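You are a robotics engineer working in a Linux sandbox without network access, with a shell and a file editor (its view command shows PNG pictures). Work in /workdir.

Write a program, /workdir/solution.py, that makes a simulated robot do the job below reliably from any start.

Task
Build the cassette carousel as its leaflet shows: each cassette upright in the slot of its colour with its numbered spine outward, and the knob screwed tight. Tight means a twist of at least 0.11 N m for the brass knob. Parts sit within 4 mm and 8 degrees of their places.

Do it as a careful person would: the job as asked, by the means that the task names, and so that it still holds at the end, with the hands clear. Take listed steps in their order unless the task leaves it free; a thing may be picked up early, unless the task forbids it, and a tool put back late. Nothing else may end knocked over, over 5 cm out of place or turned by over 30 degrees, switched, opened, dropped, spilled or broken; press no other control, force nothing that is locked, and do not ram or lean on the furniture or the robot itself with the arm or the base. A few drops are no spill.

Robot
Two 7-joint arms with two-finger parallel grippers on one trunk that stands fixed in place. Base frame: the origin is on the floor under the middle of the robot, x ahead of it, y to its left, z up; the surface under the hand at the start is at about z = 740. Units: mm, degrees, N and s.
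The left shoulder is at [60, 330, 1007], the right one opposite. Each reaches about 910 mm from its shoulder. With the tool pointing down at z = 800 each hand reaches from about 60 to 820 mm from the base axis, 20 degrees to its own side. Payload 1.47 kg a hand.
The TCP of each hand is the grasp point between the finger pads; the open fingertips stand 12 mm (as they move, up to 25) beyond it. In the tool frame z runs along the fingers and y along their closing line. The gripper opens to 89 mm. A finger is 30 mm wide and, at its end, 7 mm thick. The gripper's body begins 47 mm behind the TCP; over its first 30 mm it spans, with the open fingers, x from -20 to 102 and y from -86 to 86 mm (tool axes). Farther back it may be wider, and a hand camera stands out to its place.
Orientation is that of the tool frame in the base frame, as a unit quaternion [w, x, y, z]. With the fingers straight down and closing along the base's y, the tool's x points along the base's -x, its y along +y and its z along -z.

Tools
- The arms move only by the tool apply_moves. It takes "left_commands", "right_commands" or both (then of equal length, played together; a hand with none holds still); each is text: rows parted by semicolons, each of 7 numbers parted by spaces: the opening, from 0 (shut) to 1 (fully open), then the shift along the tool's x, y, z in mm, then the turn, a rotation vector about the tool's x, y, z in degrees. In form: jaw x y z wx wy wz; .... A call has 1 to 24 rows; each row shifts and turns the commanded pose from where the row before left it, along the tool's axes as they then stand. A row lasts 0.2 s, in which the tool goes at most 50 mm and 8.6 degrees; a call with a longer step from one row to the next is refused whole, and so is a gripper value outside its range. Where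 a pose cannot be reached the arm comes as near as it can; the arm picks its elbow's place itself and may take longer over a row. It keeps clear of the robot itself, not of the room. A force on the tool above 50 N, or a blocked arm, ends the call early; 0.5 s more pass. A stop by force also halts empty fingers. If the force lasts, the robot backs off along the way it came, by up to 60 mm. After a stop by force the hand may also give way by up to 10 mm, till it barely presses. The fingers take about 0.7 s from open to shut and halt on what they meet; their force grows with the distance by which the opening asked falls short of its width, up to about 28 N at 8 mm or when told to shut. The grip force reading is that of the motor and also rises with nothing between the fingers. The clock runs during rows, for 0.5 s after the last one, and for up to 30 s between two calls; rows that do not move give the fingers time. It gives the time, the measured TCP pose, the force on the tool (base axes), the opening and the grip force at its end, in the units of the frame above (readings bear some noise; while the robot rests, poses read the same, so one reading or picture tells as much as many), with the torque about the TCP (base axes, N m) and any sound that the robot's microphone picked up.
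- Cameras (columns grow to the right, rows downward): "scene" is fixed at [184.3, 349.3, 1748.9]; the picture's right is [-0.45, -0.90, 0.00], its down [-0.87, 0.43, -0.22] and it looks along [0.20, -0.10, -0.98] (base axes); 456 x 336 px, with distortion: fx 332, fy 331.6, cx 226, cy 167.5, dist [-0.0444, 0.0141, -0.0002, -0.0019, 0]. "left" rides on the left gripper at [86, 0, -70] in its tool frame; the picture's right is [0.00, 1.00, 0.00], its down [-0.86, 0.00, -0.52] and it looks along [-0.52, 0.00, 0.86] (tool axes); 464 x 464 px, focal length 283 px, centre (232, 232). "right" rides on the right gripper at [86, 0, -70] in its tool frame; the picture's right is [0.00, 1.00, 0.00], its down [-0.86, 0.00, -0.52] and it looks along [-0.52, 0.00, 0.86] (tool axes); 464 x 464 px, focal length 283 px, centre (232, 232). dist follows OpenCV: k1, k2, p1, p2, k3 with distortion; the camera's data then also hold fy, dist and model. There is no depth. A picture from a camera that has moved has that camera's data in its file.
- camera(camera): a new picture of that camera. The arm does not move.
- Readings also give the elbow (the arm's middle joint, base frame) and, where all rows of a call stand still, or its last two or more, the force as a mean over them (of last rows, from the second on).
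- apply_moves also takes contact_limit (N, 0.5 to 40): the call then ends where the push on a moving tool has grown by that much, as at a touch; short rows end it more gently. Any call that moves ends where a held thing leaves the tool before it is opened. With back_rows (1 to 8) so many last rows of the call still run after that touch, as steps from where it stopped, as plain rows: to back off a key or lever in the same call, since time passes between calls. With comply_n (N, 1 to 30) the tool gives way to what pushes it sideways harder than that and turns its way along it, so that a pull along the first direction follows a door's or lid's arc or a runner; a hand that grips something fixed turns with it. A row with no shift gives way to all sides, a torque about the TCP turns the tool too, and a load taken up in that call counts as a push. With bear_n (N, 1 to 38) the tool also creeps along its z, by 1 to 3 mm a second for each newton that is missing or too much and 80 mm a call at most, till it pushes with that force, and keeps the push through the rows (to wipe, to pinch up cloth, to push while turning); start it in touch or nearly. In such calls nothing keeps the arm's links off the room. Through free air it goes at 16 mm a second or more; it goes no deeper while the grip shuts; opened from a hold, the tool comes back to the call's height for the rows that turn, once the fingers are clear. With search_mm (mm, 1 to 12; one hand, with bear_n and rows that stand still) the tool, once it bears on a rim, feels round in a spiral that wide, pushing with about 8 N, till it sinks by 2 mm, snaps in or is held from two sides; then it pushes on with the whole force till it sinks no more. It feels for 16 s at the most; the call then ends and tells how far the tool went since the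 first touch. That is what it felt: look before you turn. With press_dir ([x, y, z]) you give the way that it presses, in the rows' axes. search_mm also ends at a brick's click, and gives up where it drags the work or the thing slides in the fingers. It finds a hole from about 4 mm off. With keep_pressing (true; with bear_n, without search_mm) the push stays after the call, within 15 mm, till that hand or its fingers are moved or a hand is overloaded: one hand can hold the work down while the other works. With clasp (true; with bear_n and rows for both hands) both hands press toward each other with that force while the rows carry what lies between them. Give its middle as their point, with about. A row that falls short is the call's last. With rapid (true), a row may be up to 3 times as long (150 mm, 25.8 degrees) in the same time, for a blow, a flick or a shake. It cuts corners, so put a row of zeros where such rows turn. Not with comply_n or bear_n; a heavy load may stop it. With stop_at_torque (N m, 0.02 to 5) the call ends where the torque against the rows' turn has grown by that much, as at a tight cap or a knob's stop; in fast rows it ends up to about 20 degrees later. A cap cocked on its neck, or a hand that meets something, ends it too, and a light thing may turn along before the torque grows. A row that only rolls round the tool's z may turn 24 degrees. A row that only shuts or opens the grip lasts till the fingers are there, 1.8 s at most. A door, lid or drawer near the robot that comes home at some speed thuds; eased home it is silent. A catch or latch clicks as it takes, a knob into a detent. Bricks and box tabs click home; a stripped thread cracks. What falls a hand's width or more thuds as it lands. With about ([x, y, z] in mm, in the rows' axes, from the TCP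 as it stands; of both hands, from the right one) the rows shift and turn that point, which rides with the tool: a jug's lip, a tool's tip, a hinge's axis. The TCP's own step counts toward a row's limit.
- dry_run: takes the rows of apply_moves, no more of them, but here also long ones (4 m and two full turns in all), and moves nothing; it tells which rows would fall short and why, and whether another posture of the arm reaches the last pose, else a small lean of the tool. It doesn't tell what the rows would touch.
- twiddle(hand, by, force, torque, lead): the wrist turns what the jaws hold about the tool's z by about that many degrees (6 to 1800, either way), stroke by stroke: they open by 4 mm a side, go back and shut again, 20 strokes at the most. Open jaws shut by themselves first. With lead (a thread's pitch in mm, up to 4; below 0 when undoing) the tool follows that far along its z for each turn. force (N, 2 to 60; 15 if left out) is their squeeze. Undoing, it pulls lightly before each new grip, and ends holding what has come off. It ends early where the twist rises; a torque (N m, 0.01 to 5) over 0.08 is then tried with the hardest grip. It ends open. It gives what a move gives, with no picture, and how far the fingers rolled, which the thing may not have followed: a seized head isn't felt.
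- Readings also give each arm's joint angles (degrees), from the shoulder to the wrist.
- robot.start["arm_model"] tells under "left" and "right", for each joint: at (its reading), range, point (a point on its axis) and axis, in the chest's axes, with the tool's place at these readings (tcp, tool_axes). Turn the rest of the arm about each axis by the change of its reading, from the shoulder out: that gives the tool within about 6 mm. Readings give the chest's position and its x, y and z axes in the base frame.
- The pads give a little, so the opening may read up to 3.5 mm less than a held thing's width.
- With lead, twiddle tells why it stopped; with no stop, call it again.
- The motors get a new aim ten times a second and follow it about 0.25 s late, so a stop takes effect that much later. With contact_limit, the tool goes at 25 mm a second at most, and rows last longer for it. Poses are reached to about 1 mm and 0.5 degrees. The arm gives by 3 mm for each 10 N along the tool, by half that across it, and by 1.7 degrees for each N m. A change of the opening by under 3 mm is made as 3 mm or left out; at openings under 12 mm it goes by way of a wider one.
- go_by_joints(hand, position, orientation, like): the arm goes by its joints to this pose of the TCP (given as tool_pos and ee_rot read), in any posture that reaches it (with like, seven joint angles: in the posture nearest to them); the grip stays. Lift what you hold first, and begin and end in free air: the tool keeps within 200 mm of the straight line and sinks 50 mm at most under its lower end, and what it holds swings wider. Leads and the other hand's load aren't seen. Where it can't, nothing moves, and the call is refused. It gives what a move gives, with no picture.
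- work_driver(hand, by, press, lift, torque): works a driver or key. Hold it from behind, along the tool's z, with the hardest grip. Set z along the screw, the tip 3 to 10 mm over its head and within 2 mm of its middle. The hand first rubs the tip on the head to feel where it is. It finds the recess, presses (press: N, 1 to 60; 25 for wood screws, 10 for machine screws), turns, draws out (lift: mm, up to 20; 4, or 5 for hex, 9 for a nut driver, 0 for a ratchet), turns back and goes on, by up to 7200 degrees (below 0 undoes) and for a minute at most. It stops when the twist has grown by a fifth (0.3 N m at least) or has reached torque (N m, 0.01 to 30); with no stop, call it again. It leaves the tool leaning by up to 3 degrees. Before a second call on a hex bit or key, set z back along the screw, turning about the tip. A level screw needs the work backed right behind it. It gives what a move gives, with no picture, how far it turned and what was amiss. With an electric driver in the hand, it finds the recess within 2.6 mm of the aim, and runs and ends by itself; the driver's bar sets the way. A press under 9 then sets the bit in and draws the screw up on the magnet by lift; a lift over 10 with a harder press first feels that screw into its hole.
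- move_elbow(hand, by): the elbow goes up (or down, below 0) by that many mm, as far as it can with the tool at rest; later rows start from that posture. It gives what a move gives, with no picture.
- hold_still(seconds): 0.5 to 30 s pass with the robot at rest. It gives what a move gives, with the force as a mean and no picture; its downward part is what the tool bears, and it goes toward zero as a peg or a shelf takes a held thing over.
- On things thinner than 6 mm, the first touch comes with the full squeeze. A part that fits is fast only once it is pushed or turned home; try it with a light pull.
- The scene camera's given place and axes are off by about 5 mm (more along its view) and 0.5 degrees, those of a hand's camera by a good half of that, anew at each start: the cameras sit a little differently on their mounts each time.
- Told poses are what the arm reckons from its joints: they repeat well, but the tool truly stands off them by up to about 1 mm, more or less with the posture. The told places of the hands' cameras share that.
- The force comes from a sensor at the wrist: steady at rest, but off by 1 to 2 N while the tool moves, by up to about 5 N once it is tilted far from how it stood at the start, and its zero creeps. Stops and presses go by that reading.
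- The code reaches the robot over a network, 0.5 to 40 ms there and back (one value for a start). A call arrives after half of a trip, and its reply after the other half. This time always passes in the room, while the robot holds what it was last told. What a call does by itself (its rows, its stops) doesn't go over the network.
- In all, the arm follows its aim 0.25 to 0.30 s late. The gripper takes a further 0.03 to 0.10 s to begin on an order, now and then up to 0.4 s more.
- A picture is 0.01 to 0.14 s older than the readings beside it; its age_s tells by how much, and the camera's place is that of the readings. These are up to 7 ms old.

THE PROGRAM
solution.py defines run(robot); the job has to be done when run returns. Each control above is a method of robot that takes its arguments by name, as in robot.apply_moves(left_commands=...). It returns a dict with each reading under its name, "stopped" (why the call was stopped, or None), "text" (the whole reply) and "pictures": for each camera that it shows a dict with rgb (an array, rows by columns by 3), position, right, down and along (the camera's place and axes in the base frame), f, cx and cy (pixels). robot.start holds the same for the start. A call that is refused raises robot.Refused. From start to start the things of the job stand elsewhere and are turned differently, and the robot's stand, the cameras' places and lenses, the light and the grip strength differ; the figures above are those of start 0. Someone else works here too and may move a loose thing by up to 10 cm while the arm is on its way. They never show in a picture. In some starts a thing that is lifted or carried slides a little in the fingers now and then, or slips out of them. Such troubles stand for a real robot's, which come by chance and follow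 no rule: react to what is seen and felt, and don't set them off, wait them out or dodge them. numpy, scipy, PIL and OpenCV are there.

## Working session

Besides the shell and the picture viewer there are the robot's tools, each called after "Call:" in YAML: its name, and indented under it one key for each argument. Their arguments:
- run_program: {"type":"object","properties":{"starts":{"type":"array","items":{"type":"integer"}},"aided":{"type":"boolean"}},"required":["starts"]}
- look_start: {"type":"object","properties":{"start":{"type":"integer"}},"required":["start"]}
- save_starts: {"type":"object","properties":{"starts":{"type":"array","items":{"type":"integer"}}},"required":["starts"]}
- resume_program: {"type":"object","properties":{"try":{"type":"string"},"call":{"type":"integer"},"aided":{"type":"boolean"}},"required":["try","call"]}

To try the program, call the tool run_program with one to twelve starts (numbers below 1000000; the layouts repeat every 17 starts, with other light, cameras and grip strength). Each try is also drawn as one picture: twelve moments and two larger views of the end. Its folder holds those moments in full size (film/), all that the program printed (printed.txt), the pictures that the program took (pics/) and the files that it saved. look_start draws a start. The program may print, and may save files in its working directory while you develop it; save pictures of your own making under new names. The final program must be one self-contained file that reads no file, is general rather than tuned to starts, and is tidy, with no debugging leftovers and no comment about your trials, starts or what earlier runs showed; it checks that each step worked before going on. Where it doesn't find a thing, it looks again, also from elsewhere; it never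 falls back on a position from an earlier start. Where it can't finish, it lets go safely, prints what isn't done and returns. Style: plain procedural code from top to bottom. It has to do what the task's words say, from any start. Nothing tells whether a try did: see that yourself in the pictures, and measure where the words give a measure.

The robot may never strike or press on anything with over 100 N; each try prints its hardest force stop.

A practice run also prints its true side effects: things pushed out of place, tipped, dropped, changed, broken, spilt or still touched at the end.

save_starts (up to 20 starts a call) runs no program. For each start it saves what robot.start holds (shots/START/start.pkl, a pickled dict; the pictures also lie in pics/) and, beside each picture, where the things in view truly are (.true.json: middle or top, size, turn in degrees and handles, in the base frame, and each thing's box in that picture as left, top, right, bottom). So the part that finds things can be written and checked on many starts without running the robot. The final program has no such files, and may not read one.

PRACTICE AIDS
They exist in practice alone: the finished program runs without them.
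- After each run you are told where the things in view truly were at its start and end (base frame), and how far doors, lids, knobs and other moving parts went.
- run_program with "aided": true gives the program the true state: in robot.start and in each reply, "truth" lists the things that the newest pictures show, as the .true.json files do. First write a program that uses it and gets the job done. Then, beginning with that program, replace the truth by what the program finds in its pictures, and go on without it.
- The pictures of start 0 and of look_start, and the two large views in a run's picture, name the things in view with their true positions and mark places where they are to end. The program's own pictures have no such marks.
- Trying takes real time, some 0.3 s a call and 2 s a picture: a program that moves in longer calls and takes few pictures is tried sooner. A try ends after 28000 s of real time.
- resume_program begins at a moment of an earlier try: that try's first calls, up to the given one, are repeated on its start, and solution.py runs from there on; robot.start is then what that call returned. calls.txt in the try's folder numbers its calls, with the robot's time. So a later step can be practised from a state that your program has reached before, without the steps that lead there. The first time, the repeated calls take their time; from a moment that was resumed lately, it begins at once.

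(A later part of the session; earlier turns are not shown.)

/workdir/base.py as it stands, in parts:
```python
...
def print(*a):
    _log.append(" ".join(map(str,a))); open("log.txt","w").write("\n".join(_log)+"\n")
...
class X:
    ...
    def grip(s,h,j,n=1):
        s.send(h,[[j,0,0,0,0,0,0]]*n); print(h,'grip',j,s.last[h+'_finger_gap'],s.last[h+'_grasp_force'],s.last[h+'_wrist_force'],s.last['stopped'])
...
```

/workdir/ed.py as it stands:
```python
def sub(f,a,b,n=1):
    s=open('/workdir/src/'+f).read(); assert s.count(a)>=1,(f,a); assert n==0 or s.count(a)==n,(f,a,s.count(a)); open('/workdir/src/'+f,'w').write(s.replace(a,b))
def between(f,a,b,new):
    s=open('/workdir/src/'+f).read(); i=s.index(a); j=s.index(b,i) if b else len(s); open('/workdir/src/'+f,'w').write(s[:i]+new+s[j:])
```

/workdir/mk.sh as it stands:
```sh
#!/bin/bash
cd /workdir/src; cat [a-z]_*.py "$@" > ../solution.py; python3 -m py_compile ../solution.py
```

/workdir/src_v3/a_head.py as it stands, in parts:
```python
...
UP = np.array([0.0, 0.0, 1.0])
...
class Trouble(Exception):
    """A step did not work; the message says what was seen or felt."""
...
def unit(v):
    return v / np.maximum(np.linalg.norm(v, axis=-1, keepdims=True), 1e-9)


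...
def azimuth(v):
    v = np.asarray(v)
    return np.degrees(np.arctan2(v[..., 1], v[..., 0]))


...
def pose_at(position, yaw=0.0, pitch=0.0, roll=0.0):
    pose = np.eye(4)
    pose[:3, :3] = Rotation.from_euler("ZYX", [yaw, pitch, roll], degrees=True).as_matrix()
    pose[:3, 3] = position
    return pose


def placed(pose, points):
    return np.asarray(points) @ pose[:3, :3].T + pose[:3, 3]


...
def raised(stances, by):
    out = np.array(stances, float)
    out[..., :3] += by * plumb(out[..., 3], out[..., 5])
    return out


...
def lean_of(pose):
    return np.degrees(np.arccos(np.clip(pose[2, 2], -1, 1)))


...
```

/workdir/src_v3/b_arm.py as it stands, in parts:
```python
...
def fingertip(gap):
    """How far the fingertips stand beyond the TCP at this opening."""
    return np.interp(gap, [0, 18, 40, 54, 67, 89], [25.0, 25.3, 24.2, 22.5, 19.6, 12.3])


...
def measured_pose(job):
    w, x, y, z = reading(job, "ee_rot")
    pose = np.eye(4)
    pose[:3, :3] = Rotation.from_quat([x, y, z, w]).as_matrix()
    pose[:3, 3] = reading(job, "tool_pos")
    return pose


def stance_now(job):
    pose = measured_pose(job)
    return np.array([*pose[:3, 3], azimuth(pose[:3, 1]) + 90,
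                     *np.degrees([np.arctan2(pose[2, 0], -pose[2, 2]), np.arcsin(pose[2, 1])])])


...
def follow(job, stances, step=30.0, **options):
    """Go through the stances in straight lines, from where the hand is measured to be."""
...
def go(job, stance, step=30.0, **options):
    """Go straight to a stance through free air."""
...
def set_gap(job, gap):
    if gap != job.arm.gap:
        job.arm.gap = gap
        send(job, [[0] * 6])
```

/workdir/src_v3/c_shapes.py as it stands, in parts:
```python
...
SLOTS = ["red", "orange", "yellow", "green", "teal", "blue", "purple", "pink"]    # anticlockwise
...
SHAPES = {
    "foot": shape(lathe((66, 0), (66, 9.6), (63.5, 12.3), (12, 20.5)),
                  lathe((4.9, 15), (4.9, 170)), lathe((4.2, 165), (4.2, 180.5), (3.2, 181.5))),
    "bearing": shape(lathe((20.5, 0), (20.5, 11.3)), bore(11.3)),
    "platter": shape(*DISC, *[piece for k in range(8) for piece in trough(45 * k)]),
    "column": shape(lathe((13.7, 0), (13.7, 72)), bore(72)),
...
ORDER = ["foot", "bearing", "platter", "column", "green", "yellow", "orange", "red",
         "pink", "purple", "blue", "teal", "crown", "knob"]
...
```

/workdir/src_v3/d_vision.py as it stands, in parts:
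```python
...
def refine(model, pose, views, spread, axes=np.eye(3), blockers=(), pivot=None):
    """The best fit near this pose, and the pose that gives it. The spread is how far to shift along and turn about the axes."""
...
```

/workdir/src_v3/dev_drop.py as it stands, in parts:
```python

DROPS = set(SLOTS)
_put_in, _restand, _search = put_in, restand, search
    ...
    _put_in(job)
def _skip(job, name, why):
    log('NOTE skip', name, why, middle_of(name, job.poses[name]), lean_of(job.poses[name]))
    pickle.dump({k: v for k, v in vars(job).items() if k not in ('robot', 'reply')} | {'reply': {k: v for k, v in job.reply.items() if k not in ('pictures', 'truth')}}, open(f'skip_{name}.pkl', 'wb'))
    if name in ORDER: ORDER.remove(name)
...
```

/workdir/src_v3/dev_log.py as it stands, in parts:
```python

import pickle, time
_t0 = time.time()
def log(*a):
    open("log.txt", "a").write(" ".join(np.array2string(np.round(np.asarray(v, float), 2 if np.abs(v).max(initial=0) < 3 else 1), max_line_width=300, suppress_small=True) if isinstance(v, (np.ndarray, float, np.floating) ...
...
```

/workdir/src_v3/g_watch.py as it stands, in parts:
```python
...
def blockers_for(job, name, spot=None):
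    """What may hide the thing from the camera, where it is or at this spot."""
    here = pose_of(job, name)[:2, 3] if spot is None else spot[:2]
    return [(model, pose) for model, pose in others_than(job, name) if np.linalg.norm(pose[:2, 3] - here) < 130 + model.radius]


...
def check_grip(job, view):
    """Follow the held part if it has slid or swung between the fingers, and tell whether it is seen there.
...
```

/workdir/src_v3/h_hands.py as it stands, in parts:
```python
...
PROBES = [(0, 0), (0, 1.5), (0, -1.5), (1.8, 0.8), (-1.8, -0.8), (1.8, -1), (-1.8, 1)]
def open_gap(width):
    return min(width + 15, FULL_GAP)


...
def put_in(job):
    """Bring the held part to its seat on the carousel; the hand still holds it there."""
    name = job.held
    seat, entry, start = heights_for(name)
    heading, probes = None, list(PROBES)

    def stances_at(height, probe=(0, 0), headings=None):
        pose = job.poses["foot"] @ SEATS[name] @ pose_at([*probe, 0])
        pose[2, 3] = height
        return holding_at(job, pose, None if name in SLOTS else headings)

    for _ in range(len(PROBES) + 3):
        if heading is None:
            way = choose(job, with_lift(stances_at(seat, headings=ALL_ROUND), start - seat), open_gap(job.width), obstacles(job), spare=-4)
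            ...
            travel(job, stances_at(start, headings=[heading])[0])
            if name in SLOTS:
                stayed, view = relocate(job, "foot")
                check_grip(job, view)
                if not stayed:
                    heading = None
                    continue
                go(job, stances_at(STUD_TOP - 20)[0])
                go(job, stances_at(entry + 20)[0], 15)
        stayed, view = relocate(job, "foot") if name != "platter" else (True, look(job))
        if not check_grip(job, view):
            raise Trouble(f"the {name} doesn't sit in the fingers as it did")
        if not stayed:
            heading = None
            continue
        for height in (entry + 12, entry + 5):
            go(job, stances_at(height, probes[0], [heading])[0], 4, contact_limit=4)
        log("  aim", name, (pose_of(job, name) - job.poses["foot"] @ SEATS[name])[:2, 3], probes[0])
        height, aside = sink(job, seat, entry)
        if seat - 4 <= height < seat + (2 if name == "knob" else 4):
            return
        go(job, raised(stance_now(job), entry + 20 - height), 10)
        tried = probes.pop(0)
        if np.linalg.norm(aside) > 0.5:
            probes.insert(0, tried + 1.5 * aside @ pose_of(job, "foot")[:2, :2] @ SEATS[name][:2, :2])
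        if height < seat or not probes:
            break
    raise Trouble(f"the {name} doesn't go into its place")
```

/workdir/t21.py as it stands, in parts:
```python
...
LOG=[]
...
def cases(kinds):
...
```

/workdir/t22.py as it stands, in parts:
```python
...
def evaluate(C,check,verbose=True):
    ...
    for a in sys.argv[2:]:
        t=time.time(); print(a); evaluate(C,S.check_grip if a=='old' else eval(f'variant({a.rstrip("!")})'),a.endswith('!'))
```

View /workdir/v/m.png

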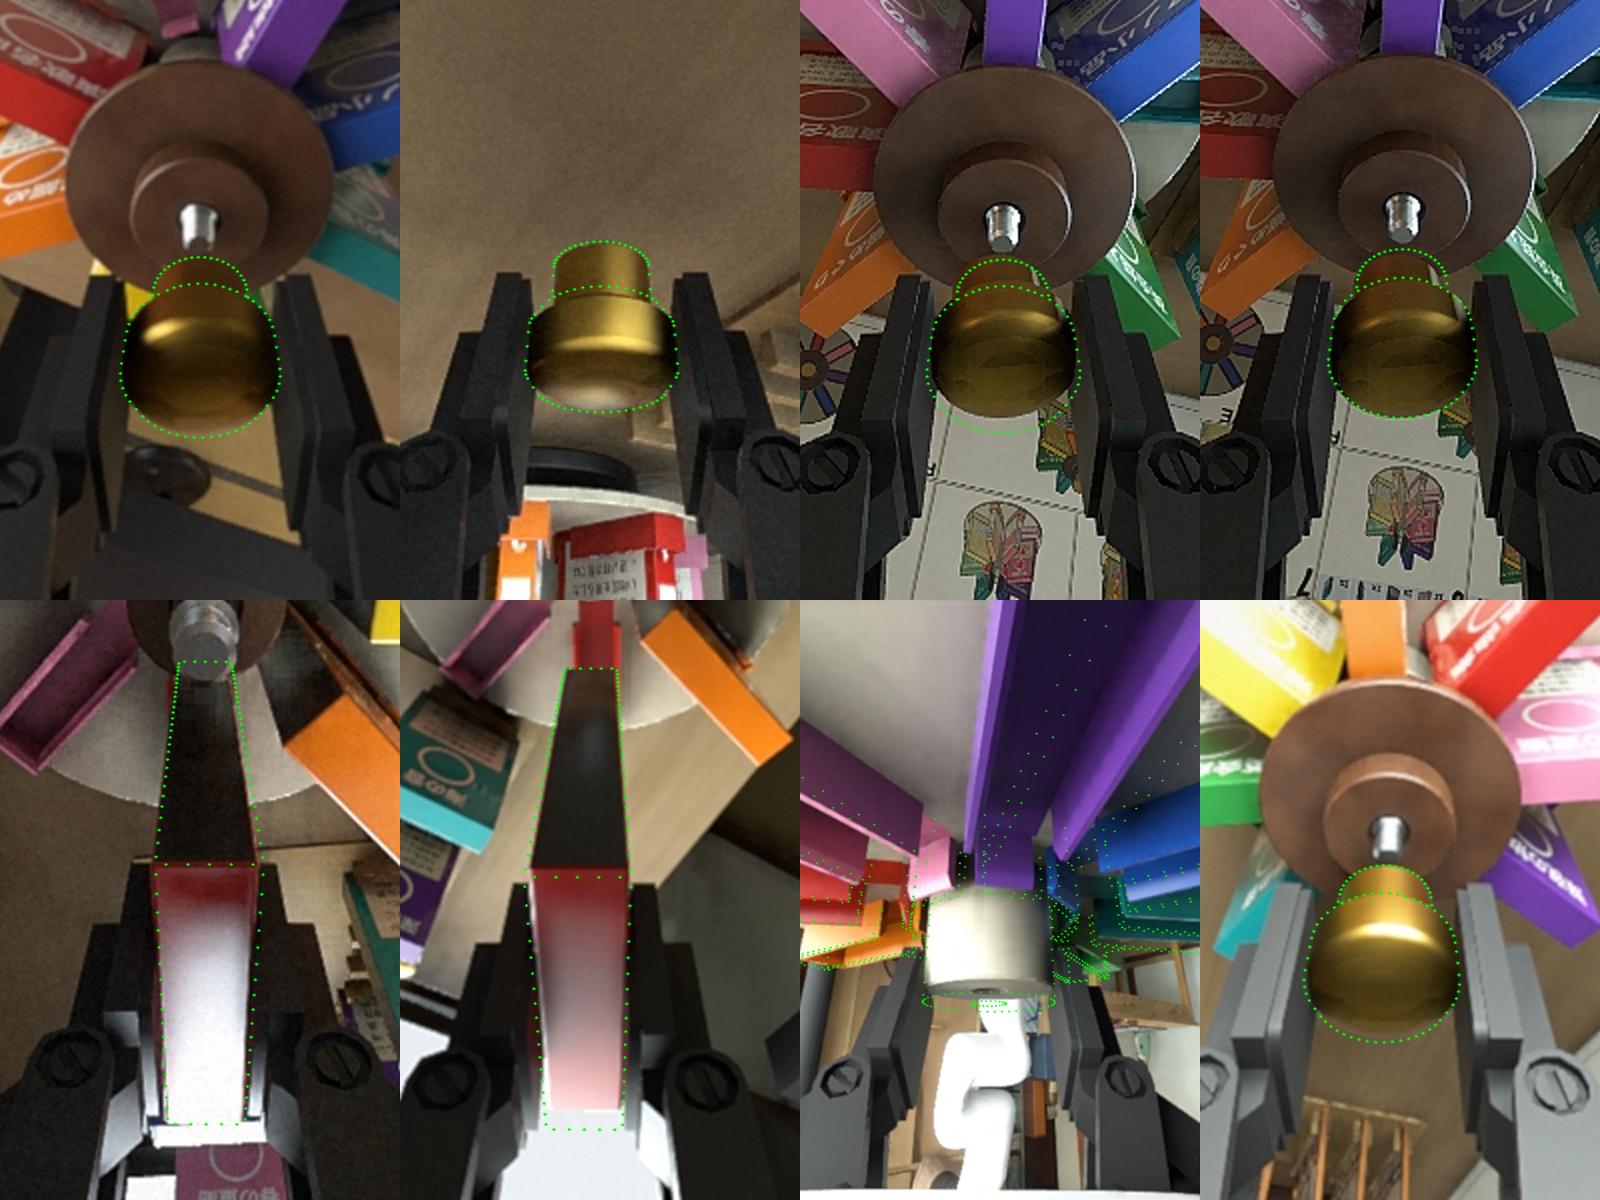

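```bash
cd /workdir && python3 - <<'EOF'
from ed import *
between('g_watch.py','def check_grip(job, view):','# ---------------------------------------------------------------- finding what has fallen','''def check_grip(job, view):
    """Follow the held part if it has slid down or swung between the fingers, and tell whether it is seen there.

    Only its edges along the closing line show that. The knob's highlights would pass for a swing, so none is sought there.
    """
    model, pose, blockers = SHAPES[job.held], view.tool @ job.grip, blockers_for(job, job.held)
    model = SimpleNamespace(**{**vars(model), "edges": model.edges[np.abs(unit(model.edges[:, 1]) @ job.grip[1, :3]) > 0.6]})
    pads = pose_at(placed(view.tool, (fingertip(job.width) - 3) * UP), azimuth(view.tool[:3, 1]) + 90)
    between = np.linalg.inv(pads) @ pose
    still, _ = refine(model, pose, [view], [0.3, 0.2, 0.3, 0, 0.2, 0], pads[:3, :3], blockers)
    found = [(max(1.1 * still + 0.05, 0.42), still, pose)]
    for slide, swing in [(0, 0), (6, 0), (12, 0)] + [(0, angle) for angle in range(-15, 16, 6) if job.held != "knob"]:
        spread = [0.3, 0.2, 0.4, 0, 2.5, 0] if swing else [0.3, 0.2, 2.5, 0, 0.4, 0]
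        fit, slid = refine(model, pads @ pose_at(-slide * UP, 0, swing) @ between, [view], spread, pads[:3, :3], blockers, pads[:3, 3])
        change = np.linalg.inv(pads) @ slid @ np.linalg.inv(between)
        if change[2, 3] < 1.5:
            found.append((fit - 0.004 * abs(change[2, 3]) - 0.008 * lean_of(change), fit, slid))
    _, fit, slid = max(found, key=lambda triple: triple[0])
    log("  grip", job.held, still, fit, (slid - pose)[:3, 3] @ pads[:3, :3], lean_of(slid))
    job.grip = np.linalg.inv(view.tool) @ slid
    return fit > 0.35


''')
EOF
./mk.sh dev_log.py; sed -i "s/S.check_grip if a=='old' else/S.check_grip if a.startswith('old') else/" t22.py; export OMP_NUM_THREADS=1; (python3 t22.py knob,crown,bearing,column,platter 'old!' 2>&1 | grep -v 027_start12/p09 > v/o1.txt &); python3 t22.py cassette 'old!'; sleep 45;  cat v/o1.txt
```

```text
old!
   027_start9/p041 red true [-0.  1. -0.] 0 | ok True still 0.38 fit 0.60 [-21.   -0.1   3.3] | err [-7.2 -1.1  1.5] 14.7
   030_start10/p040 blue true [ 6. -1.  2.] 13 | ok True still -0.01 fit 0.78 [-0.   0.  -3.3] | err [-6.   0.7 -5. ] -12.7
   030_start10/p041 blue true [ 6. -0.  5.] 12 | ok True still 0.39 fit 0.39 [0. 0. 0.] | err [-6.1  0.3 -5.1] -11.6
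   030_start4/p045 red true [-1.  1. -5.] 0 | ok True still 0.41 fit 0.41 [0. 0. 0.] | err [ 0.7 -0.5  4.6] 0.1
n 109 rms [1.25 0.65 0.96 2.2 ] bad 4 minfit [0.39 0.41 0.51]
old!
   026_start2/p016 platter true [ 0.  1. -0.] 0 | ok True still 0.99 fit 0.99 [0. 0. 0.] | err [ 3.2 -0.9  0.2] 0.2
   027_start6/p025 platter true [-0. -1.  0.] 0 | ok True still 0.94 fit 0.94 [0. 0. 0.] | err [ 3.4  0.7 -0. ] 0.2
   028_start3/p017 bearing true [-1.  1. -0.] 0 | ok True still 1.00 fit 1.19 [-0.7  0.2  0.7] | err [ 0.2 -1.1  1.1] 2.4
   030_start2/p049 knob true [-0. -0. -1.] 0 | ok False still 0.34 fit 0.34 [0. 0. 0.] | err [0.2 0.5 0.6] 0.2
n 170 rms [0.86 0.62 0.69 0.75] bad 6 minfit [0.34 0.43 0.43]
```

```bash
cd /workdir && cat > t23.py <<'EOF'
from t22 import *
def variant(cap=9,grow=.06,acc=(1.1,.05),pa=.008,pz=.004,step=6,piv=-3,s0=(.3,.3,.2)):
    def check(job,view):
        model,pose,blockers=S.SHAPES[job.held],view.tool@job.grip,S.blockers_for(job,job.held)
        model=S.SimpleNamespace(**{**vars(model),'edges':model.edges[np.abs(S.unit(model.edges[:,1])@job.grip[1,:3])>0.6]})
        sh=view.sharp.copy(); sh[...,:2]/=np.sqrt(1+np.sum(sh[...,:2]**2,-1,keepdims=True)/cap**2); view=S.SimpleNamespace(**{**vars(view),'sharp':sh})
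        pads=S.pose_at(S.placed(view.tool,(S.fingertip(job.width)+piv)*S.UP),S.azimuth(view.tool[:3,1])+90); between=np.linalg.inv(pads)@pose
        still,_=S.refine(model,pose,[view],[s0[0],.2,s0[1],0,s0[2],0],pads[:3,:3],blockers)
        found=[(max(acc[0]*still+acc[1],.3),still,pose)]
        for slide,swing in [(0,0),(6,0),(12,0)]+[(0,a) for a in np.arange(-15,16,step) if job.held!='knob']:
            g=.3+grow*abs(swing); spread=[g,.2,g,0,2.5,0] if swing else [.3,.2,2.5,0,.4,0]
            fit,slid=S.refine(model,pads@S.pose_at(-slide*S.UP,0,swing)@between,[view],spread,pads[:3,:3],blockers,pads[:3,3])
            ch=np.linalg.inv(pads)@slid@np.linalg.inv(between)
            if ch[2,3]<1.5+g: found.append((fit-pz*abs(ch[2,3])-pa*S.lean_of(ch),fit,slid))
        _,fit,slid=max(found,key=lambda t:t[0])
        LOG.append((0,0,still,fit,(slid-pose)[:3,3]@pads[:3,:3],S.lean_of(slid))); job.grip=np.linalg.inv(view.tool)@slid
        return fit>.25
    return check
if __name__=='__main__':
    C=list(cases(sys.argv[1].split(',')))
    for a in sys.argv[2:]: print(a); evaluate(C,eval(f'variant({a})'))
EOF
export OMP_NUM_THREADS=1; (python3 t23.py cassette 'cap=1,acc=(1,.1),pa=.005' 'cap=.7,acc=(1,.08),pa=.004,pz=.002' 'cap=1,acc=(1,.1),pa=.005,s0=(.4,.5,.4)' > v/o1.txt &); python3 t23.py cassette 'cap=9' 'cap=9,acc=(1,.15)' 'cap=9,acc=(1,.15),s0=(.4,.5,.4)'; sleep 5;  cat v/o1.txt
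```

```text
cap=9
   027_start9/p041 red true [-0.  1. -0.] 0 | ok True still 0.37 fit 0.61 [-20.9   0.    3.7] | err [-6.8 -1.   1.8] 14.9
   030_start4/p045 red true [-1.  1. -5.] 0 | ok True still 0.41 fit 0.41 [0. 0. 0.] | err [ 0.7 -0.5  4.6] 0.1
n 109 rms [0.95 0.64 0.68 1.49] bad 2 minfit [0.41 0.5  0.6 ]
cap=9,acc=(1,.15)
   030_start4/p045 red true [-1.  1. -5.] 0 | ok True still 0.41 fit 0.41 [0. 0. 0.] | err [ 0.7 -0.5  4.6] 0.1
n 109 rms [0.67 0.65 0.66 0.43] bad 1 minfit [0.37 0.41 0.5 ]
cap=9,acc=(1,.15),s0=(.4,.5,.4)
   029_start15/p027 green true [-0. -0. -3.] 0 | ok True still 0.93 fit 0.93 [0. 0. 0.] | err [0.4 0.3 2.6] 0.1
   030_start1/p070 red true [ 0.  0. -3.] 1 | ok True still 1.01 fit 1.01 [0. 0. 0.] | err [-0.3 -0.3  2.8] -0.7
   030_start13/p043 red true [ 0. -1. -3.] 0 | ok True still 0.73 fit 0.73 [0. 0. 0.] | err [-0.4  0.5  2.7] 0.3
   030_start13/p044 red true [ 1. -1. -0.] 0 | ok True still 1.05 fit 1.05 [0. 0. 0.] | err [-0.8  0.7  3. ] 0.2
   030_start13/p056 blue true [ 1.  0. -4.] 0 | ok True still 0.82 fit 0.82 [0. 0. 0.] | err [-0.5 -0.2  3.9] 0.6
   030_start13/p057 blue true [ 0. -1. -0.] 0 | ok True still 0.91 fit 0.91 [0. 0. 0.] | err [0.  0.6 3.7] 0.3
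   030_start2/p030 pink true [-1. -0. -3.] 0 | ok True still 1.10 fit 1.10 [0. 0. 0.] | err [0.9 0.  2.6] 0.4
   030_start4/p045 red true [-1.  1. -5.] 0 | ok True still 0.45 fit 0.45 [0. 0. 0.] | err [ 0.7 -0.5  4.6] 0.1
   030_start5/p020 green true [ 1.  0. -3.] 0 | ok True still 0.89 fit 0.89 [0. 0. 0.] | err [-0.8 -0.1  2.7] 0.4
n 109 rms [0.66 0.65 1.13 0.43] bad 9 minfit [0.42 0.45 0.51]
cap=1,acc=(1,.1),pa=.005
   026_start1/p074 blue true [-1.  1. -4.] 0 | ok True still 0.46 fit 0.46 [0. 0. 0.] | err [ 0.5 -0.6  4.2] 0.2
   027_start9/p041 red true [-0.  1. -0.] 0 | ok False still 0.22 fit 0.22 [0. 0. 0.] | err [ 0.2 -1.   0. ] 0.3
   030_start4/p045 red true [-1.  1. -5.] 0 | ok False still 0.22 fit 0.22 [0. 0. 0.] | err [ 0.7 -0.5  4.6] 0.1
n 109 rms [0.68 0.65 0.84 0.43] bad 2 minfit [0.22 0.22 0.29]
cap=.7,acc=(1,.08),pa=.004,pz=.002
   026_start1/p074 blue true [-1.  1. -4.] 0 | ok True still 0.36 fit 0.36 [0. 0. 0.] | err [ 0.5 -0.6  4.2] 0.2
   027_start9/p040 red true [-1.  1.  0.] 0 | ok False still 0.23 fit 0.23 [0. 0. 0.] | err [ 1.1 -1.3 -0.4] 0.3
   027_start9/p041 red true [-0.  1. -0.] 0 | ok False still 0.18 fit 0.18 [0. 0. 0.] | err [ 0.2 -1.   0. ] 0.3
   029_start16/p062 blue true [ -2.  -1. -13.] 0 | ok False still 0.15 fit 0.15 [0. 0. 0.] | err [ 2.2  0.6 12.6] 0.4
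   030_start12/p047 green true [ -2.   1. -10.] 1 | ok False still 0.10 fit 0.10 [0. 0. 0.] | err [ 2.  -0.8  9.9] -0.7
   030_start4/p045 red true [-1.  1. -5.] 0 | ok False still 0.15 fit 0.15 [0. 0. 0.] | err [ 0.7 -0.5  4.6] 0.1
n 109 rms [0.88 0.66 1.77 0.45] bad 4 minfit [0.1  0.15 0.15]
cap=1,acc=(1,.1),pa=.005,s0=(.4,.5,.4)
   026_start1/p074 blue true [-1.  1. -4.] 0 | ok True still 0.51 fit 0.51 [0. 0. 0.] | err [ 0.5 -0.6  4.2] 0.2
   027_start9/p041 red true [-0.  1. -0.] 0 | ok False still 0.23 fit 0.23 [0. 0. 0.] | err [ 0.2 -1.   0. ] 0.3
   029_start15/p027 green true [-0. -0. -3.] 0 | ok True still 0.46 fit 0.46 [0. 0. 0.] | err [0.4 0.3 2.6] 0.1
   030_start1/p070 red true [ 0.  0. -3.] 1 | ok True still 0.56 fit 0.56 [0. 0. 0.] | err [-0.3 -0.3  2.8] -0.7
   030_start13/p043 red true [ 0. -1. -3.] 0 | ok True still 0.47 fit 0.47 [0. 0. 0.] | err [-0.4  0.5  2.7] 0.3
   030_start13/p044 red true [ 1. -1. -0.] 0 | ok True still 0.50 fit 0.50 [0. 0. 0.] | err [-0.8  0.7  3. ] 0.2
   030_start13/p056 blue true [ 1.  0. -4.] 0 | ok True still 0.38 fit 0.38 [0. 0. 0.] | err [-0.5 -0.2  3.9] 0.6
   030_start4/p045 red true [-1.  1. -5.] 0 | ok False still 0.24 fit 0.24 [0. 0. 0.] | err [ 0.7 -0.5  4.6] 0.1
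   030_start5/p020 green true [ 1.  0. -3.] 0 | ok True still 0.49 fit 0.49 [0. 0. 0.] | err [-0.8 -0.1  2.7] 0.4
n 109 rms [0.66 0.65 1.14 0.43] bad 8 minfit [0.23 0.24 0.29]
```

```bash
cd /workdir && python3 - <<'EOF'
from ed import *
sub('g_watch.py','found = [(max(1.1 * still + 0.05, 0.42), still, pose)]','found = [(max(still + 0.15, 0.3), still, pose)]')
sub('g_watch.py','''        spread = [0.3, 0.2, 0.4, 0, 2.5, 0] if swing else [0.3, 0.2, 2.5, 0, 0.4, 0]
''','''        play = 0.3 + 0.06 * abs(swing)
        spread = [play, 0.2, play, 0, 2.5, 0] if swing else [play, 0.2, 2.5, 0, 0.4, 0]
''')
sub('g_watch.py','if change[2, 3] < 1.5:','if change[2, 3] < 1.5 + play:')
sub('g_watch.py','    return fit > 0.35\n','    return fit > 0.25\n')
sub('h_hands.py','go(job, stances_at(entry + 20)[0], 15)','go(job, stances_at(hover)[0], 15)')
sub('h_hands.py','    heading, probes = None, list(PROBES)\n','    heading, probes, hover = None, list(PROBES), entry + (45 if name in SLOTS else 20)\n')
sub('h_hands.py','entry + 20 - height), 10)','hover - height), 10)')
sub('h_hands.py','height < seat + (2 if name == "knob" else 4):','height < seat + min((entry - seat) / 2, 9):')
EOF
for s in 029_start15 030_start1 030_start4 030_start12; do grep -B4 -A1 "left the fingers" runs/$s/log.txt | cut -c1-170; grep -E "examined|regrasp|spine|rest " runs/$s/log.txt | tail -8| cut -c1-170; echo; done
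```

```text
  relocate blue 1.1 [702.  301.8 744. ] 178.9 moved [ 0.08 -0.23]
  picked blue [702.  301.8 851.3 358.9   0.    0. ] gap 16.7
  travel [701.4 301.6 863.7  -1.3  -0.   -0.1] to [ 681.8  130.7 1014.5 -104.5   -0.    -0. ] up 1043.7 via 0 cost 21.7 least 29.
    ! apply_moves call 442  the held thing left the tool; the commanded  [-0.6 -0.3 -0.4]
TROUBLE the blue left the fingers
  travel [ 701.6  301.3 1022.2   -1.3   -0.    -0.1] to [ 449.7  148.3 1080.   -25.     0.     0. ] up 1022.2 via 0 cost 0. least 101.6
rack 459 1.22 [ 2.5  6.3 14.9  0.5  0.3  1.7  4.4 12.6] spines -1.6
    log("  spine", lettering(views, pose, blockers), lettering(views, spun(pose, 180), blockers))

  relocate orange 1.16 [648.1 352.  744. ] 179.2 moved [-0.05 -0.31]
  picked orange [648.1 352.  851.3 359.2   0.    0. ] gap 16.9
  travel [648.1 352.6 863.4  -0.7   0.    0.2] to [ 653.2  185.9 1014.6  295.8    0.     0. ] up 1063.4 via 0 cost 10. least 41.8
    ! go_by_joints call 345  the held thing left the tool; the commanded  [-0.2 -4.2  0.5]
TROUBLE the orange left the fingers
  travel [ 654.6  284.7 1063.   -24.5    0.1    0.3] to [ 449.8  148.4 1080.   -25.     0.     0. ] up 1063. via 0 cost 0. least 152.6
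  regrasp orange -42.5 [569.3 258.2 761.1  89.5   0.    0. ] 69 lean 90 tilt 0.25 tried 0
  rest orange 90 [ 591.1 -105.8  761.8  320.     0.2    0. ]
  spine [0.14] [3.5]
  examined orange 1.33 [ 620.7 -130.3  748.5] lean 90.1 x [ 0.64  0.77 -0.  ]
  regrasp orange 2.29 [ 639.6 -146.1  763.3  -40.    60.     0. ] 69 lean 0 tilt -30.1 tried 0
  rest orange 0 [ 527.8 -126.6  770.    60.   -29.6   -0. ]
  spine [] [1.8 4.4]
  examined orange 1.21 [ 520.4 -140.1  794.5] lean 0. x [-0.87  0.5   0.  ]

  relocate purple 1.12 [597.5 348.3 744. ] -180. moved [-0.31 -0.32]
  picked purple [597.5 348.3 851.3   0.    0.    0. ] gap 16.7
  travel [596.9 348.4 864.1   0.3   0.1   0.2] to [ 643.3  146.5 1014.6 -149.2    0.1    0. ] up 1064.1 via 0 cost 10. least 42.4
    ! apply_moves call 433  the held thing left the tool; the commanded  [ 0.   0.4 -0.5]
TROUBLE the purple left the fingers
  travel [ 596.6  348.7 1017.1    0.3    0.1    0.2] to [ 449.4  148.4 1080.   -25.     0.     0. ] up 1017.1 via 0 cost 0. least 66.9
rack 477 1.19 [1.2 6.  2.6 0.3 4.2 1.4 5.8 9.4] spines -2.96
  regrasp crown 28.6 [727.5 169.7 772.   40.   20.    0. ] 39.6 lean 0 tilt 20. tried 0
  rest crown 0 [464.7 -41.9 773.3  20.   20.1   0. ]
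  examined crown 1.06 [468.9 -40.7 749.9] lean 0. x [1. 0. 0.]
  examined platter 0.93 [682.5 -46.9 763.2] lean 0. x [-0.97  0.25  0.  ]
  spine [2.25] [0.04 0.05]
  examined purple 0.95 [596.2 348.1 798.7] lean 0. x [-1.  0.  0.]

  relocate green 1.27 [648.1 493.8 744. ] 180. moved [ 0.24 -0.86]
  picked green [648.1 493.8 851.3 360.    0.    0. ] gap 16.8
  travel [648.6 493.4 863.9   0.   -0.1   0. ] to [ 643.6  163.4 1014.1   25.6   -0.2   -0. ] up 1063.9 via 0 cost 10. least 32.4
    ! apply_moves call 270  the held thing left the tool; the commanded  [-0.1  0.1 -0.5]
TROUBLE the green left the fingers
  travel [ 647.5  492.9 1015.2    0.    -0.2    0. ] to [ 449.9  148.3 1080.   -25.     0.     0. ] up 1015.2 via 0 cost 0. least 98.3
rack 432 1.31 [ 1.9  1.9  8.1  1.8  2.9  0.8  5.7 11.3] spines -3.4
  regrasp knob 38. [552.6 167.7 772.9 120.2  20.    0. ] 31.6 lean 0 tilt 20. tried 0
  rest knob 0 [520.8 165.5 773.5 100.   19.7   0. ]
  examined knob 1.04 [520.1 170.1 755.5] lean 0. x [1. 0. 0.]
  spine [3.9] [0.11]
  examined green 1.07 [648.  493.2 797.9] lean 0. x [-1. -0.  0.]
  spine [2.2 3.8] [0.19 0.08]
  examined green 0.9 [648.1 492.8 798.5] lean 0. x [-1. -0.  0.]
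```

```bash
cd /workdir && python3 - <<'EOF'
from ed import *
between('dev_drop.py','DROPS = set(SLOTS)','def _skip','''KINDS = SLOTS
DROPS = set()
_put_in, _restand, _search, _call, _survey = put_in, restand, search, call, survey
_g, _count = [], [0]
def survey(job):
    _g.append(np.random.default_rng(int(job.robot.start['pictures']['left']['rgb'].sum())))
    DROPS.update(_g[0].choice(KINDS, 4, replace=False).tolist())
    if not set(KINDS) & set(SLOTS): ORDER[:] = [n for n in ORDER if n not in SLOTS or n in ('green', 'yellow', 'orange')]
    _survey(job)
def _release(job):
    name = job.held
    job.held = None; job.poses[name] = measured_pose(job) @ job.grip; job.lost.add(name)
    set_gap(job, open_gap(job.width))
    log('DROP', name, 'from', job.poses[name][:3, 3], 'foot', job.poses['foot'][:2, 3])
    raise Trouble('released')
def call(job, control, **a):
    r = _call(job, control, **a)
    if _count[0] and job.held:
        _count[0] -= 1
        if not _count[0]:
            follow(job, [stance_now(job) + [*_g[0].normal(0, 2, 2), 0, *_g[0].normal(0, 1.5, 3)]])
            _release(job)
    return r
def put_in(job):
    name, g = job.held, _g[0]
    if name in DROPS:
        DROPS.discard(name)
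        if g.random() < .4:
            now = stance_now(job); h = g.uniform(40, 190)
            go(job, raised(now, h))
            follow(job, [raised(now, h) + [*g.normal(0, 1.5, 2), 0, *g.normal(0, 1.5, 3)]])
            _release(job)
        _count[0] = g.integers(2, 5)
    try: _put_in(job)
    finally: _count[0] = 0
''')
sub('dev_log.py','import pickle, time','import pickle, time\nprint = lambda *a: None')
EOF
./mk.sh dev_log.py dev_drop.py
```

```text
(no output)
```

Call:
run_program:
  starts: [19,20,21,23,25,26]
  aided: true

```text
start 19: the program ran to its end; ended at 2775 s after 1791 calls; force stops 0; side effects: carousel tape orange on the floor; carousel knob was dropped, not set down; carousel tape orange was dropped, not set down; carousel tape green was dropped, not set down; carousel tape blue was dropped, not set down; picture: runs/031_start19/film.png
truly, at the start (base frame, mm): carousel foot middle [586.0, 102.0, 831.0], turned -112.0 degrees; brass bearing middle [431.0, 84.0, 745.0], turned -126.0 degrees; carousel platter middle [703.0, -145.0, 763.0], turned -86.0 degrees; red cassette case middle [702.0, 348.0, 798.0], turned -90.0 degrees; orange cassette case middle [598.0, 302.0, 798.0], turned -90.0 degrees; yellow cassette case middle [702.0, 256.0, 798.0], turned -90.0 degrees; green cassette case middle [598.0, 394.0, 798.0], turned -90.0 degrees; teal cassette case middle [598.0, 256.0, 798.0], turned -90.0 degrees; blue cassette case middle [702.0, 302.0, 798.0], turned -90.0 degrees; purple cassette case middle [598.0, 348.0, 798.0], turned -90.0 degrees; pink cassette case middle [702.0, 394.0, 798.0], turned -90.0 degrees; carousel column middle [493.0, 384.0, 776.0], turned -35.0 degrees; carousel crown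 middle [479.0, -74.0, 750.0], turned 22.0 degrees; brass knob middle [802.0, 411.0, 755.0], turned -110.0 degrees; lantern post middle [505.0, -317.0, 828.0], turned -90.0 degrees
truly, at the end (base frame, mm): carousel platter middle [586.0, 102.0, 794.0], turned 160.0 degrees; red cassette case middle [609.0, 164.0, 831.0], turned 159.0 degrees; orange cassette case middle [183.0, 243.0, 8.0], turned -162.0 degrees; yellow cassette case middle [524.0, 125.0, 831.0], turned -109.0 degrees; green cassette case middle [527.0, 75.0, 831.0], turned -64.0 degrees; teal cassette case middle [564.0, 40.0, 831.0], turned -20.0 degrees; blue cassette case middle [614.0, 43.0, 831.0], turned 25.0 degrees; purple cassette case middle [649.0, 81.0, 831.0], turned 70.0 degrees; pink cassette case middle [645.0, 130.0, 831.0], turned 117.0 degrees; carousel crown middle [586.0, 102.0, 899.0], turned 19.0 degrees; brass knob middle [586.0, 102.0, 925.0], turned -75.0 degrees; lantern post middle [505.0, -421.0, 828.0], turned 0.0 degrees; lantern post middle [505.0, -369.0, 828.0], turned 90.0 degrees; lantern post middle [505.0, -473.0, 828.0], turned -90.0 degrees; lantern post middle [505.0, -317.0, 828.0], turned -90.0 degrees; paper panel middle [623.0, -350.0, 811.0], turned -90.0 degrees

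start 20: the program ran to its end; ended at 1668 s after 1158 calls; force stops 0; side effects: carousel tape pink was dropped, not set down; carousel tape purple was dropped, not set down; carousel tape yellow was dropped, not set down; picture: runs/031_start20/film.png
truly, at the start (base frame, mm): carousel foot middle [648.0, 89.0, 831.0], turned -90.0 degrees; brass bearing middle [685.0, 205.0, 745.0], turned 2.0 degrees; carousel platter middle [510.0, -147.0, 763.0], turned 98.0 degrees; red cassette case middle [652.0, 348.0, 798.0], turned -90.0 degrees; orange cassette case middle [548.0, 302.0, 798.0], turned -90.0 degrees; yellow cassette case middle [652.0, 256.0, 798.0], turned -90.0 degrees; green cassette case middle [548.0, 394.0, 798.0], turned -90.0 degrees; teal cassette case middle [548.0, 256.0, 798.0], turned -90.0 degrees; blue cassette case middle [652.0, 302.0, 798.0], turned -90.0 degrees; purple cassette case middle [548.0, 348.0, 798.0], turned -90.0 degrees; pink cassette case middle [652.0, 394.0, 798.0], turned -90.0 degrees; carousel column middle [464.0, 193.0, 776.0], turned 4.0 degrees; carousel crown middle [485.0, 60.0, 750.0], turned -114.0 degrees; brass knob middle [452.0, 418.0, 755.0], turned 141.0 degrees; lantern post middle [455.0, -317.0, 828.0], turned -90.0 degrees
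truly, at the end (base frame, mm): carousel foot middle [632.0, 90.0, 831.0], turned -89.0 degrees; carousel platter middle [632.0, 90.0, 794.0], turned -101.0 degrees; red cassette case middle [566.0, 104.0, 831.0], turned -102.0 degrees; orange cassette case middle [576.0, 54.0, 831.0], turned -56.0 degrees; yellow cassette case middle [618.0, 26.0, 831.0], turned -11.0 degrees; green cassette case middle [668.0, 35.0, 831.0], turned 33.0 degrees; teal cassette case middle [533.0, 256.0, 798.0], turned -90.0 degrees; blue cassette case middle [653.0, 302.0, 798.0], turned -90.0 degrees; purple cassette case middle [670.0, 212.0, 761.0], turned -90.0 degrees; pink cassette case middle [595.0, 146.0, 831.0], turned -146.0 degrees; carousel column middle [632.0, 90.0, 853.0], turned 163.0 degrees; carousel crown middle [431.0, 50.0, 750.0], turned -112.0 degrees; brass knob middle [456.0, 406.0, 755.0], turned 85.0 degrees; lantern post middle [455.0, -421.0, 828.0], turned 0.0 degrees; lantern post middle [455.0, -369.0, 828.0], turned 90.0 degrees; lantern post middle [455.0, -473.0, 828.0], turned -90.0 degrees

start 21: the program ran to its end; ended at 1621 s after 1081 calls; force stops 0; side effects: carousel tape yellow on the floor; carousel tape teal was dropped, not set down; carousel tape green was dropped, not set down; carousel tape pink was dropped, not set down; carousel tape yellow was dropped, not set down; picture: runs/031_start21/film.png
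truly, at the start (base frame, mm): carousel foot middle [587.0, 112.0, 831.0], turned -17.0 degrees; brass bearing middle [783.0, 81.0, 745.0], turned -120.0 degrees; carousel platter middle [645.0, -122.0, 763.0], turned -103.0 degrees; red cassette case middle [702.0, 348.0, 798.0], turned -90.0 degrees; orange cassette case middle [598.0, 302.0, 798.0], turned -90.0 degrees; yellow cassette case middle [702.0, 256.0, 798.0], turned -90.0 degrees; green cassette case middle [598.0, 394.0, 798.0], turned -90.0 degrees; teal cassette case middle [598.0, 256.0, 798.0], turned -90.0 degrees; blue cassette case middle [702.0, 302.0, 798.0], turned -90.0 degrees; purple cassette case middle [598.0, 348.0, 798.0], turned -90.0 degrees; pink cassette case middle [702.0, 394.0, 798.0], turned -90.0 degrees; carousel column middle [464.0, 319.0, 776.0], turned -176.0 degrees; carousel crown middle [733.0, 173.0, 750.0], turned -99.0 degrees; brass knob middle [564.0, 459.0, 755.0], turned 83.0 degrees; lantern post middle [505.0, -317.0, 828.0], turned -90.0 degrees
truly, at the end (base frame, mm): carousel platter middle [528.0, 80.0, 794.0], turned -165.0 degrees; red cassette case middle [512.0, 144.0, 831.0], turned -165.0 degrees; orange cassette case middle [472.0, 114.0, 831.0], turned -121.0 degrees; yellow cassette case middle [372.0, -199.0, 8.0], turned -22.0 degrees; green cassette case middle [496.0, 24.0, 832.0], turned -30.0 degrees; teal cassette case middle [546.0, 17.0, 831.0], turned 15.0 degrees; blue cassette case middle [585.0, 48.0, 831.0], turned 60.0 degrees; purple cassette case middle [593.0, 97.0, 831.0], turned 105.0 degrees; pink cassette case middle [561.0, 137.0, 831.0], turned 150.0 degrees; carousel crown middle [529.0, 80.0, 899.0], turned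 -89.0 degrees; brass knob middle [529.0, 80.0, 925.0], turned 13.0 degrees; lantern post middle [505.0, -421.0, 828.0], turned 0.0 degrees; lantern post middle [505.0, -369.0, 828.0], turned 90.0 degrees; lantern post middle [505.0, -473.0, 828.0], turned -90.0 degrees; lantern post middle [505.0, -317.0, 828.0], turned -90.0 degrees; paper panel middle [623.0, -350.0, 811.0], turned -90.0 degrees

start 23: the program ran to its end; ended at 666 s after 483 calls; force stops 6, the hardest at 66 N; side effects: none; picture: runs/031_start23/film.png
truly, at the start (base frame, mm): carousel foot middle [702.0, 215.0, 831.0], turned 3.0 degrees; brass bearing middle [587.0, 230.0, 745.0], turned 101.0 degrees; carousel platter middle [689.0, -62.0, 763.0], turned -83.0 degrees; red cassette case middle [702.0, 448.0, 798.0], turned -90.0 degrees; orange cassette case middle [598.0, 402.0, 798.0], turned -90.0 degrees; yellow cassette case middle [702.0, 356.0, 798.0], turned -90.0 degrees; green cassette case middle [598.0, 494.0, 798.0], turned -90.0 degrees; teal cassette case middle [598.0, 356.0, 798.0], turned -90.0 degrees; blue cassette case middle [702.0, 402.0, 798.0], turned -90.0 degrees; purple cassette case middle [598.0, 448.0, 798.0], turned -90.0 degrees; pink cassette case middle [702.0, 494.0, 798.0], turned -90.0 degrees; carousel column middle [506.0, 458.0, 776.0], turned -38.0 degrees; carousel crown middle [481.0, 116.0, 750.0], turned -149.0 degrees; brass knob middle [505.0, 380.0, 755.0], turned 11.0 degrees; lantern post middle [505.0, -217.0, 828.0], turned -90.0 degrees; lantern post middle [505.0, -269.0, 828.0], turned 90.0 degrees
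truly, at the end (base frame, mm): carousel foot middle [702.0, 215.0, 831.0], turned 3.0 degrees; carousel platter middle [702.0, 216.0, 794.0], turned 103.0 degrees; red cassette case middle [702.0, 448.0, 798.0], turned -90.0 degrees; orange cassette case middle [598.0, 402.0, 798.0], turned -90.0 degrees; yellow cassette case middle [569.0, 17.0, 794.0], turned -110.0 degrees; green cassette case middle [646.0, 252.0, 831.0], turned -122.0 degrees; teal cassette case middle [598.0, 356.0, 798.0], turned -90.0 degrees; blue cassette case middle [702.0, 402.0, 798.0], turned -90.0 degrees; purple cassette case middle [598.0, 448.0, 798.0], turned -90.0 degrees; pink cassette case middle [702.0, 494.0, 798.0], turned -90.0 degrees; carousel column middle [702.0, 216.0, 853.0], turned 24.0 degrees; carousel crown middle [481.0, 116.0, 750.0], turned -149.0 degrees; brass knob middle [505.0, 380.0, 755.0], turned 11.0 degrees; lantern post middle [505.0, -373.0, 828.0], turned -90.0 degrees; lantern post middle [505.0, -321.0, 828.0], turned 0.0 degrees; lantern post middle [505.0, -269.0, 828.0], turned 90.0 degrees

start 25: the program ran to its end; ended at 807 s after 600 calls; force stops 0; side effects: none; picture: runs/031_start25/film.png
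truly, at the start (base frame, mm): carousel foot middle [749.0, 114.0, 831.0], turned 159.0 degrees; brass bearing middle [537.0, 365.0, 745.0], turned 67.0 degrees; carousel platter middle [743.0, -144.0, 763.0], turned -7.0 degrees; red cassette case middle [752.0, 348.0, 798.0], turned -90.0 degrees; orange cassette case middle [648.0, 302.0, 798.0], turned -90.0 degrees; yellow cassette case middle [752.0, 256.0, 798.0], turned -90.0 degrees; green cassette case middle [648.0, 394.0, 798.0], turned -90.0 degrees; teal cassette case middle [648.0, 256.0, 798.0], turned -90.0 degrees; blue cassette case middle [752.0, 302.0, 798.0], turned -90.0 degrees; purple cassette case middle [648.0, 348.0, 798.0], turned -90.0 degrees; pink cassette case middle [752.0, 394.0, 798.0], turned -90.0 degrees; carousel column middle [542.0, 95.0, 776.0], turned -65.0 degrees; carousel crown middle [506.0, -69.0, 750.0], turned -141.0 degrees; brass knob middle [862.0, 278.0, 755.0], turned 71.0 degrees; lantern post middle [555.0, -317.0, 828.0], turned -90.0 degrees; lantern post middle [555.0, -369.0, 828.0], turned 90.0 degrees
truly, at the end (base frame, mm): carousel foot middle [686.0, 119.0, 831.0], turned 158.0 degrees; carousel platter middle [686.0, 119.0, 794.0], turned 152.0 degrees; red cassette case middle [752.0, 348.0, 798.0], turned -90.0 degrees; orange cassette case middle [582.0, 225.0, 769.0], turned -42.0 degrees; yellow cassette case middle [627.0, 150.0, 831.0], turned -118.0 degrees; green cassette case middle [623.0, 101.0, 831.0], turned -73.0 degrees; teal cassette case middle [648.0, 258.0, 799.0], turned -91.0 degrees; blue cassette case middle [752.0, 302.0, 798.0], turned -90.0 degrees; purple cassette case middle [648.0, 348.0, 798.0], turned -90.0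 degrees; pink cassette case middle [752.0, 394.0, 798.0], turned -90.0 degrees; carousel column middle [686.0, 119.0, 853.0], turned -72.0 degrees; carousel crown middle [506.0, -69.0, 750.0], turned -141.0 degrees; brass knob middle [862.0, 278.0, 755.0], turned 71.0 degrees; lantern post middle [555.0, -421.0, 828.0], turned 0.0 degrees; lantern post middle [555.0, -369.0, 828.0], turned 90.0 degrees; lantern post middle [555.0, -473.0, 828.0], turned -90.0 degrees

start 26: the program ran to its end; ended at 1307 s after 934 calls; force stops 0; side effects: carousel tape orange was dropped, not set down; carousel tape blue was dropped, not set down; carousel tape yellow was dropped, not set down; carousel tape pink was dropped, not set down; picture: runs/031_start26/film.png
truly, at the start (base frame, mm): carousel foot middle [645.0, 75.0, 831.0], turned -86.0 degrees; brass bearing middle [424.0, 325.0, 745.0], turned -15.0 degrees; carousel platter middle [625.0, -158.0, 763.0], turned -80.0 degrees; red cassette case middle [652.0, 348.0, 798.0], turned -90.0 degrees; orange cassette case middle [548.0, 302.0, 798.0], turned -90.0 degrees; yellow cassette case middle [652.0, 256.0, 798.0], turned -90.0 degrees; green cassette case middle [548.0, 394.0, 798.0], turned -90.0 degrees; teal cassette case middle [548.0, 256.0, 798.0], turned -90.0 degrees; blue cassette case middle [652.0, 302.0, 798.0], turned -90.0 degrees; purple cassette case middle [548.0, 348.0, 798.0], turned -90.0 degrees; pink cassette case middle [652.0, 394.0, 798.0], turned -90.0 degrees; carousel column middle [444.0, 92.0, 776.0], turned 30.0 degrees; carousel crown middle [434.0, -94.0, 750.0], turned -91.0 degrees; brass knob middle [512.0, 35.0, 755.0], turned -123.0 degrees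; lantern post middle [455.0, -317.0, 828.0], turned -90.0 degrees; paper panel middle [573.0, -350.0, 811.0], turned -90.0 degrees
truly, at the end (base frame, mm): carousel foot middle [646.0, 75.0, 831.0], turned -86.0 degrees; carousel platter middle [646.0, 75.0, 794.0], turned -87.0 degrees; red cassette case middle [580.0, 72.0, 831.0], turned -87.0 degrees; orange cassette case middle [602.0, 27.0, 831.0], turned -42.0 degrees; yellow cassette case middle [649.0, 10.0, 831.0], turned 3.0 degrees; green cassette case middle [726.0, 67.0, 801.0], turned -14.0 degrees; teal cassette case middle [550.0, 257.0, 798.0], turned -90.0 degrees; blue cassette case middle [668.0, 194.0, 798.0], turned -136.0 degrees; purple cassette case middle [640.0, 141.0, 832.0], turned -175.0 degrees; pink cassette case middle [596.0, 120.0, 831.0], turned -132.0 degrees; carousel column middle [646.0, 75.0, 853.0], turned 56.0 degrees; carousel crown middle [434.0, -94.0, 750.0], turned -91.0 degrees; brass knob middle [481.0, 9.0, 755.0], turned -143.0 degrees; lantern post middle [455.0, -421.0, 828.0], turned 0.0 degrees; lantern post middle [455.0, -369.0, 828.0], turned 90.0 degrees; lantern post middle [455.0, -473.0, 828.0], turned -90.0 degrees
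```

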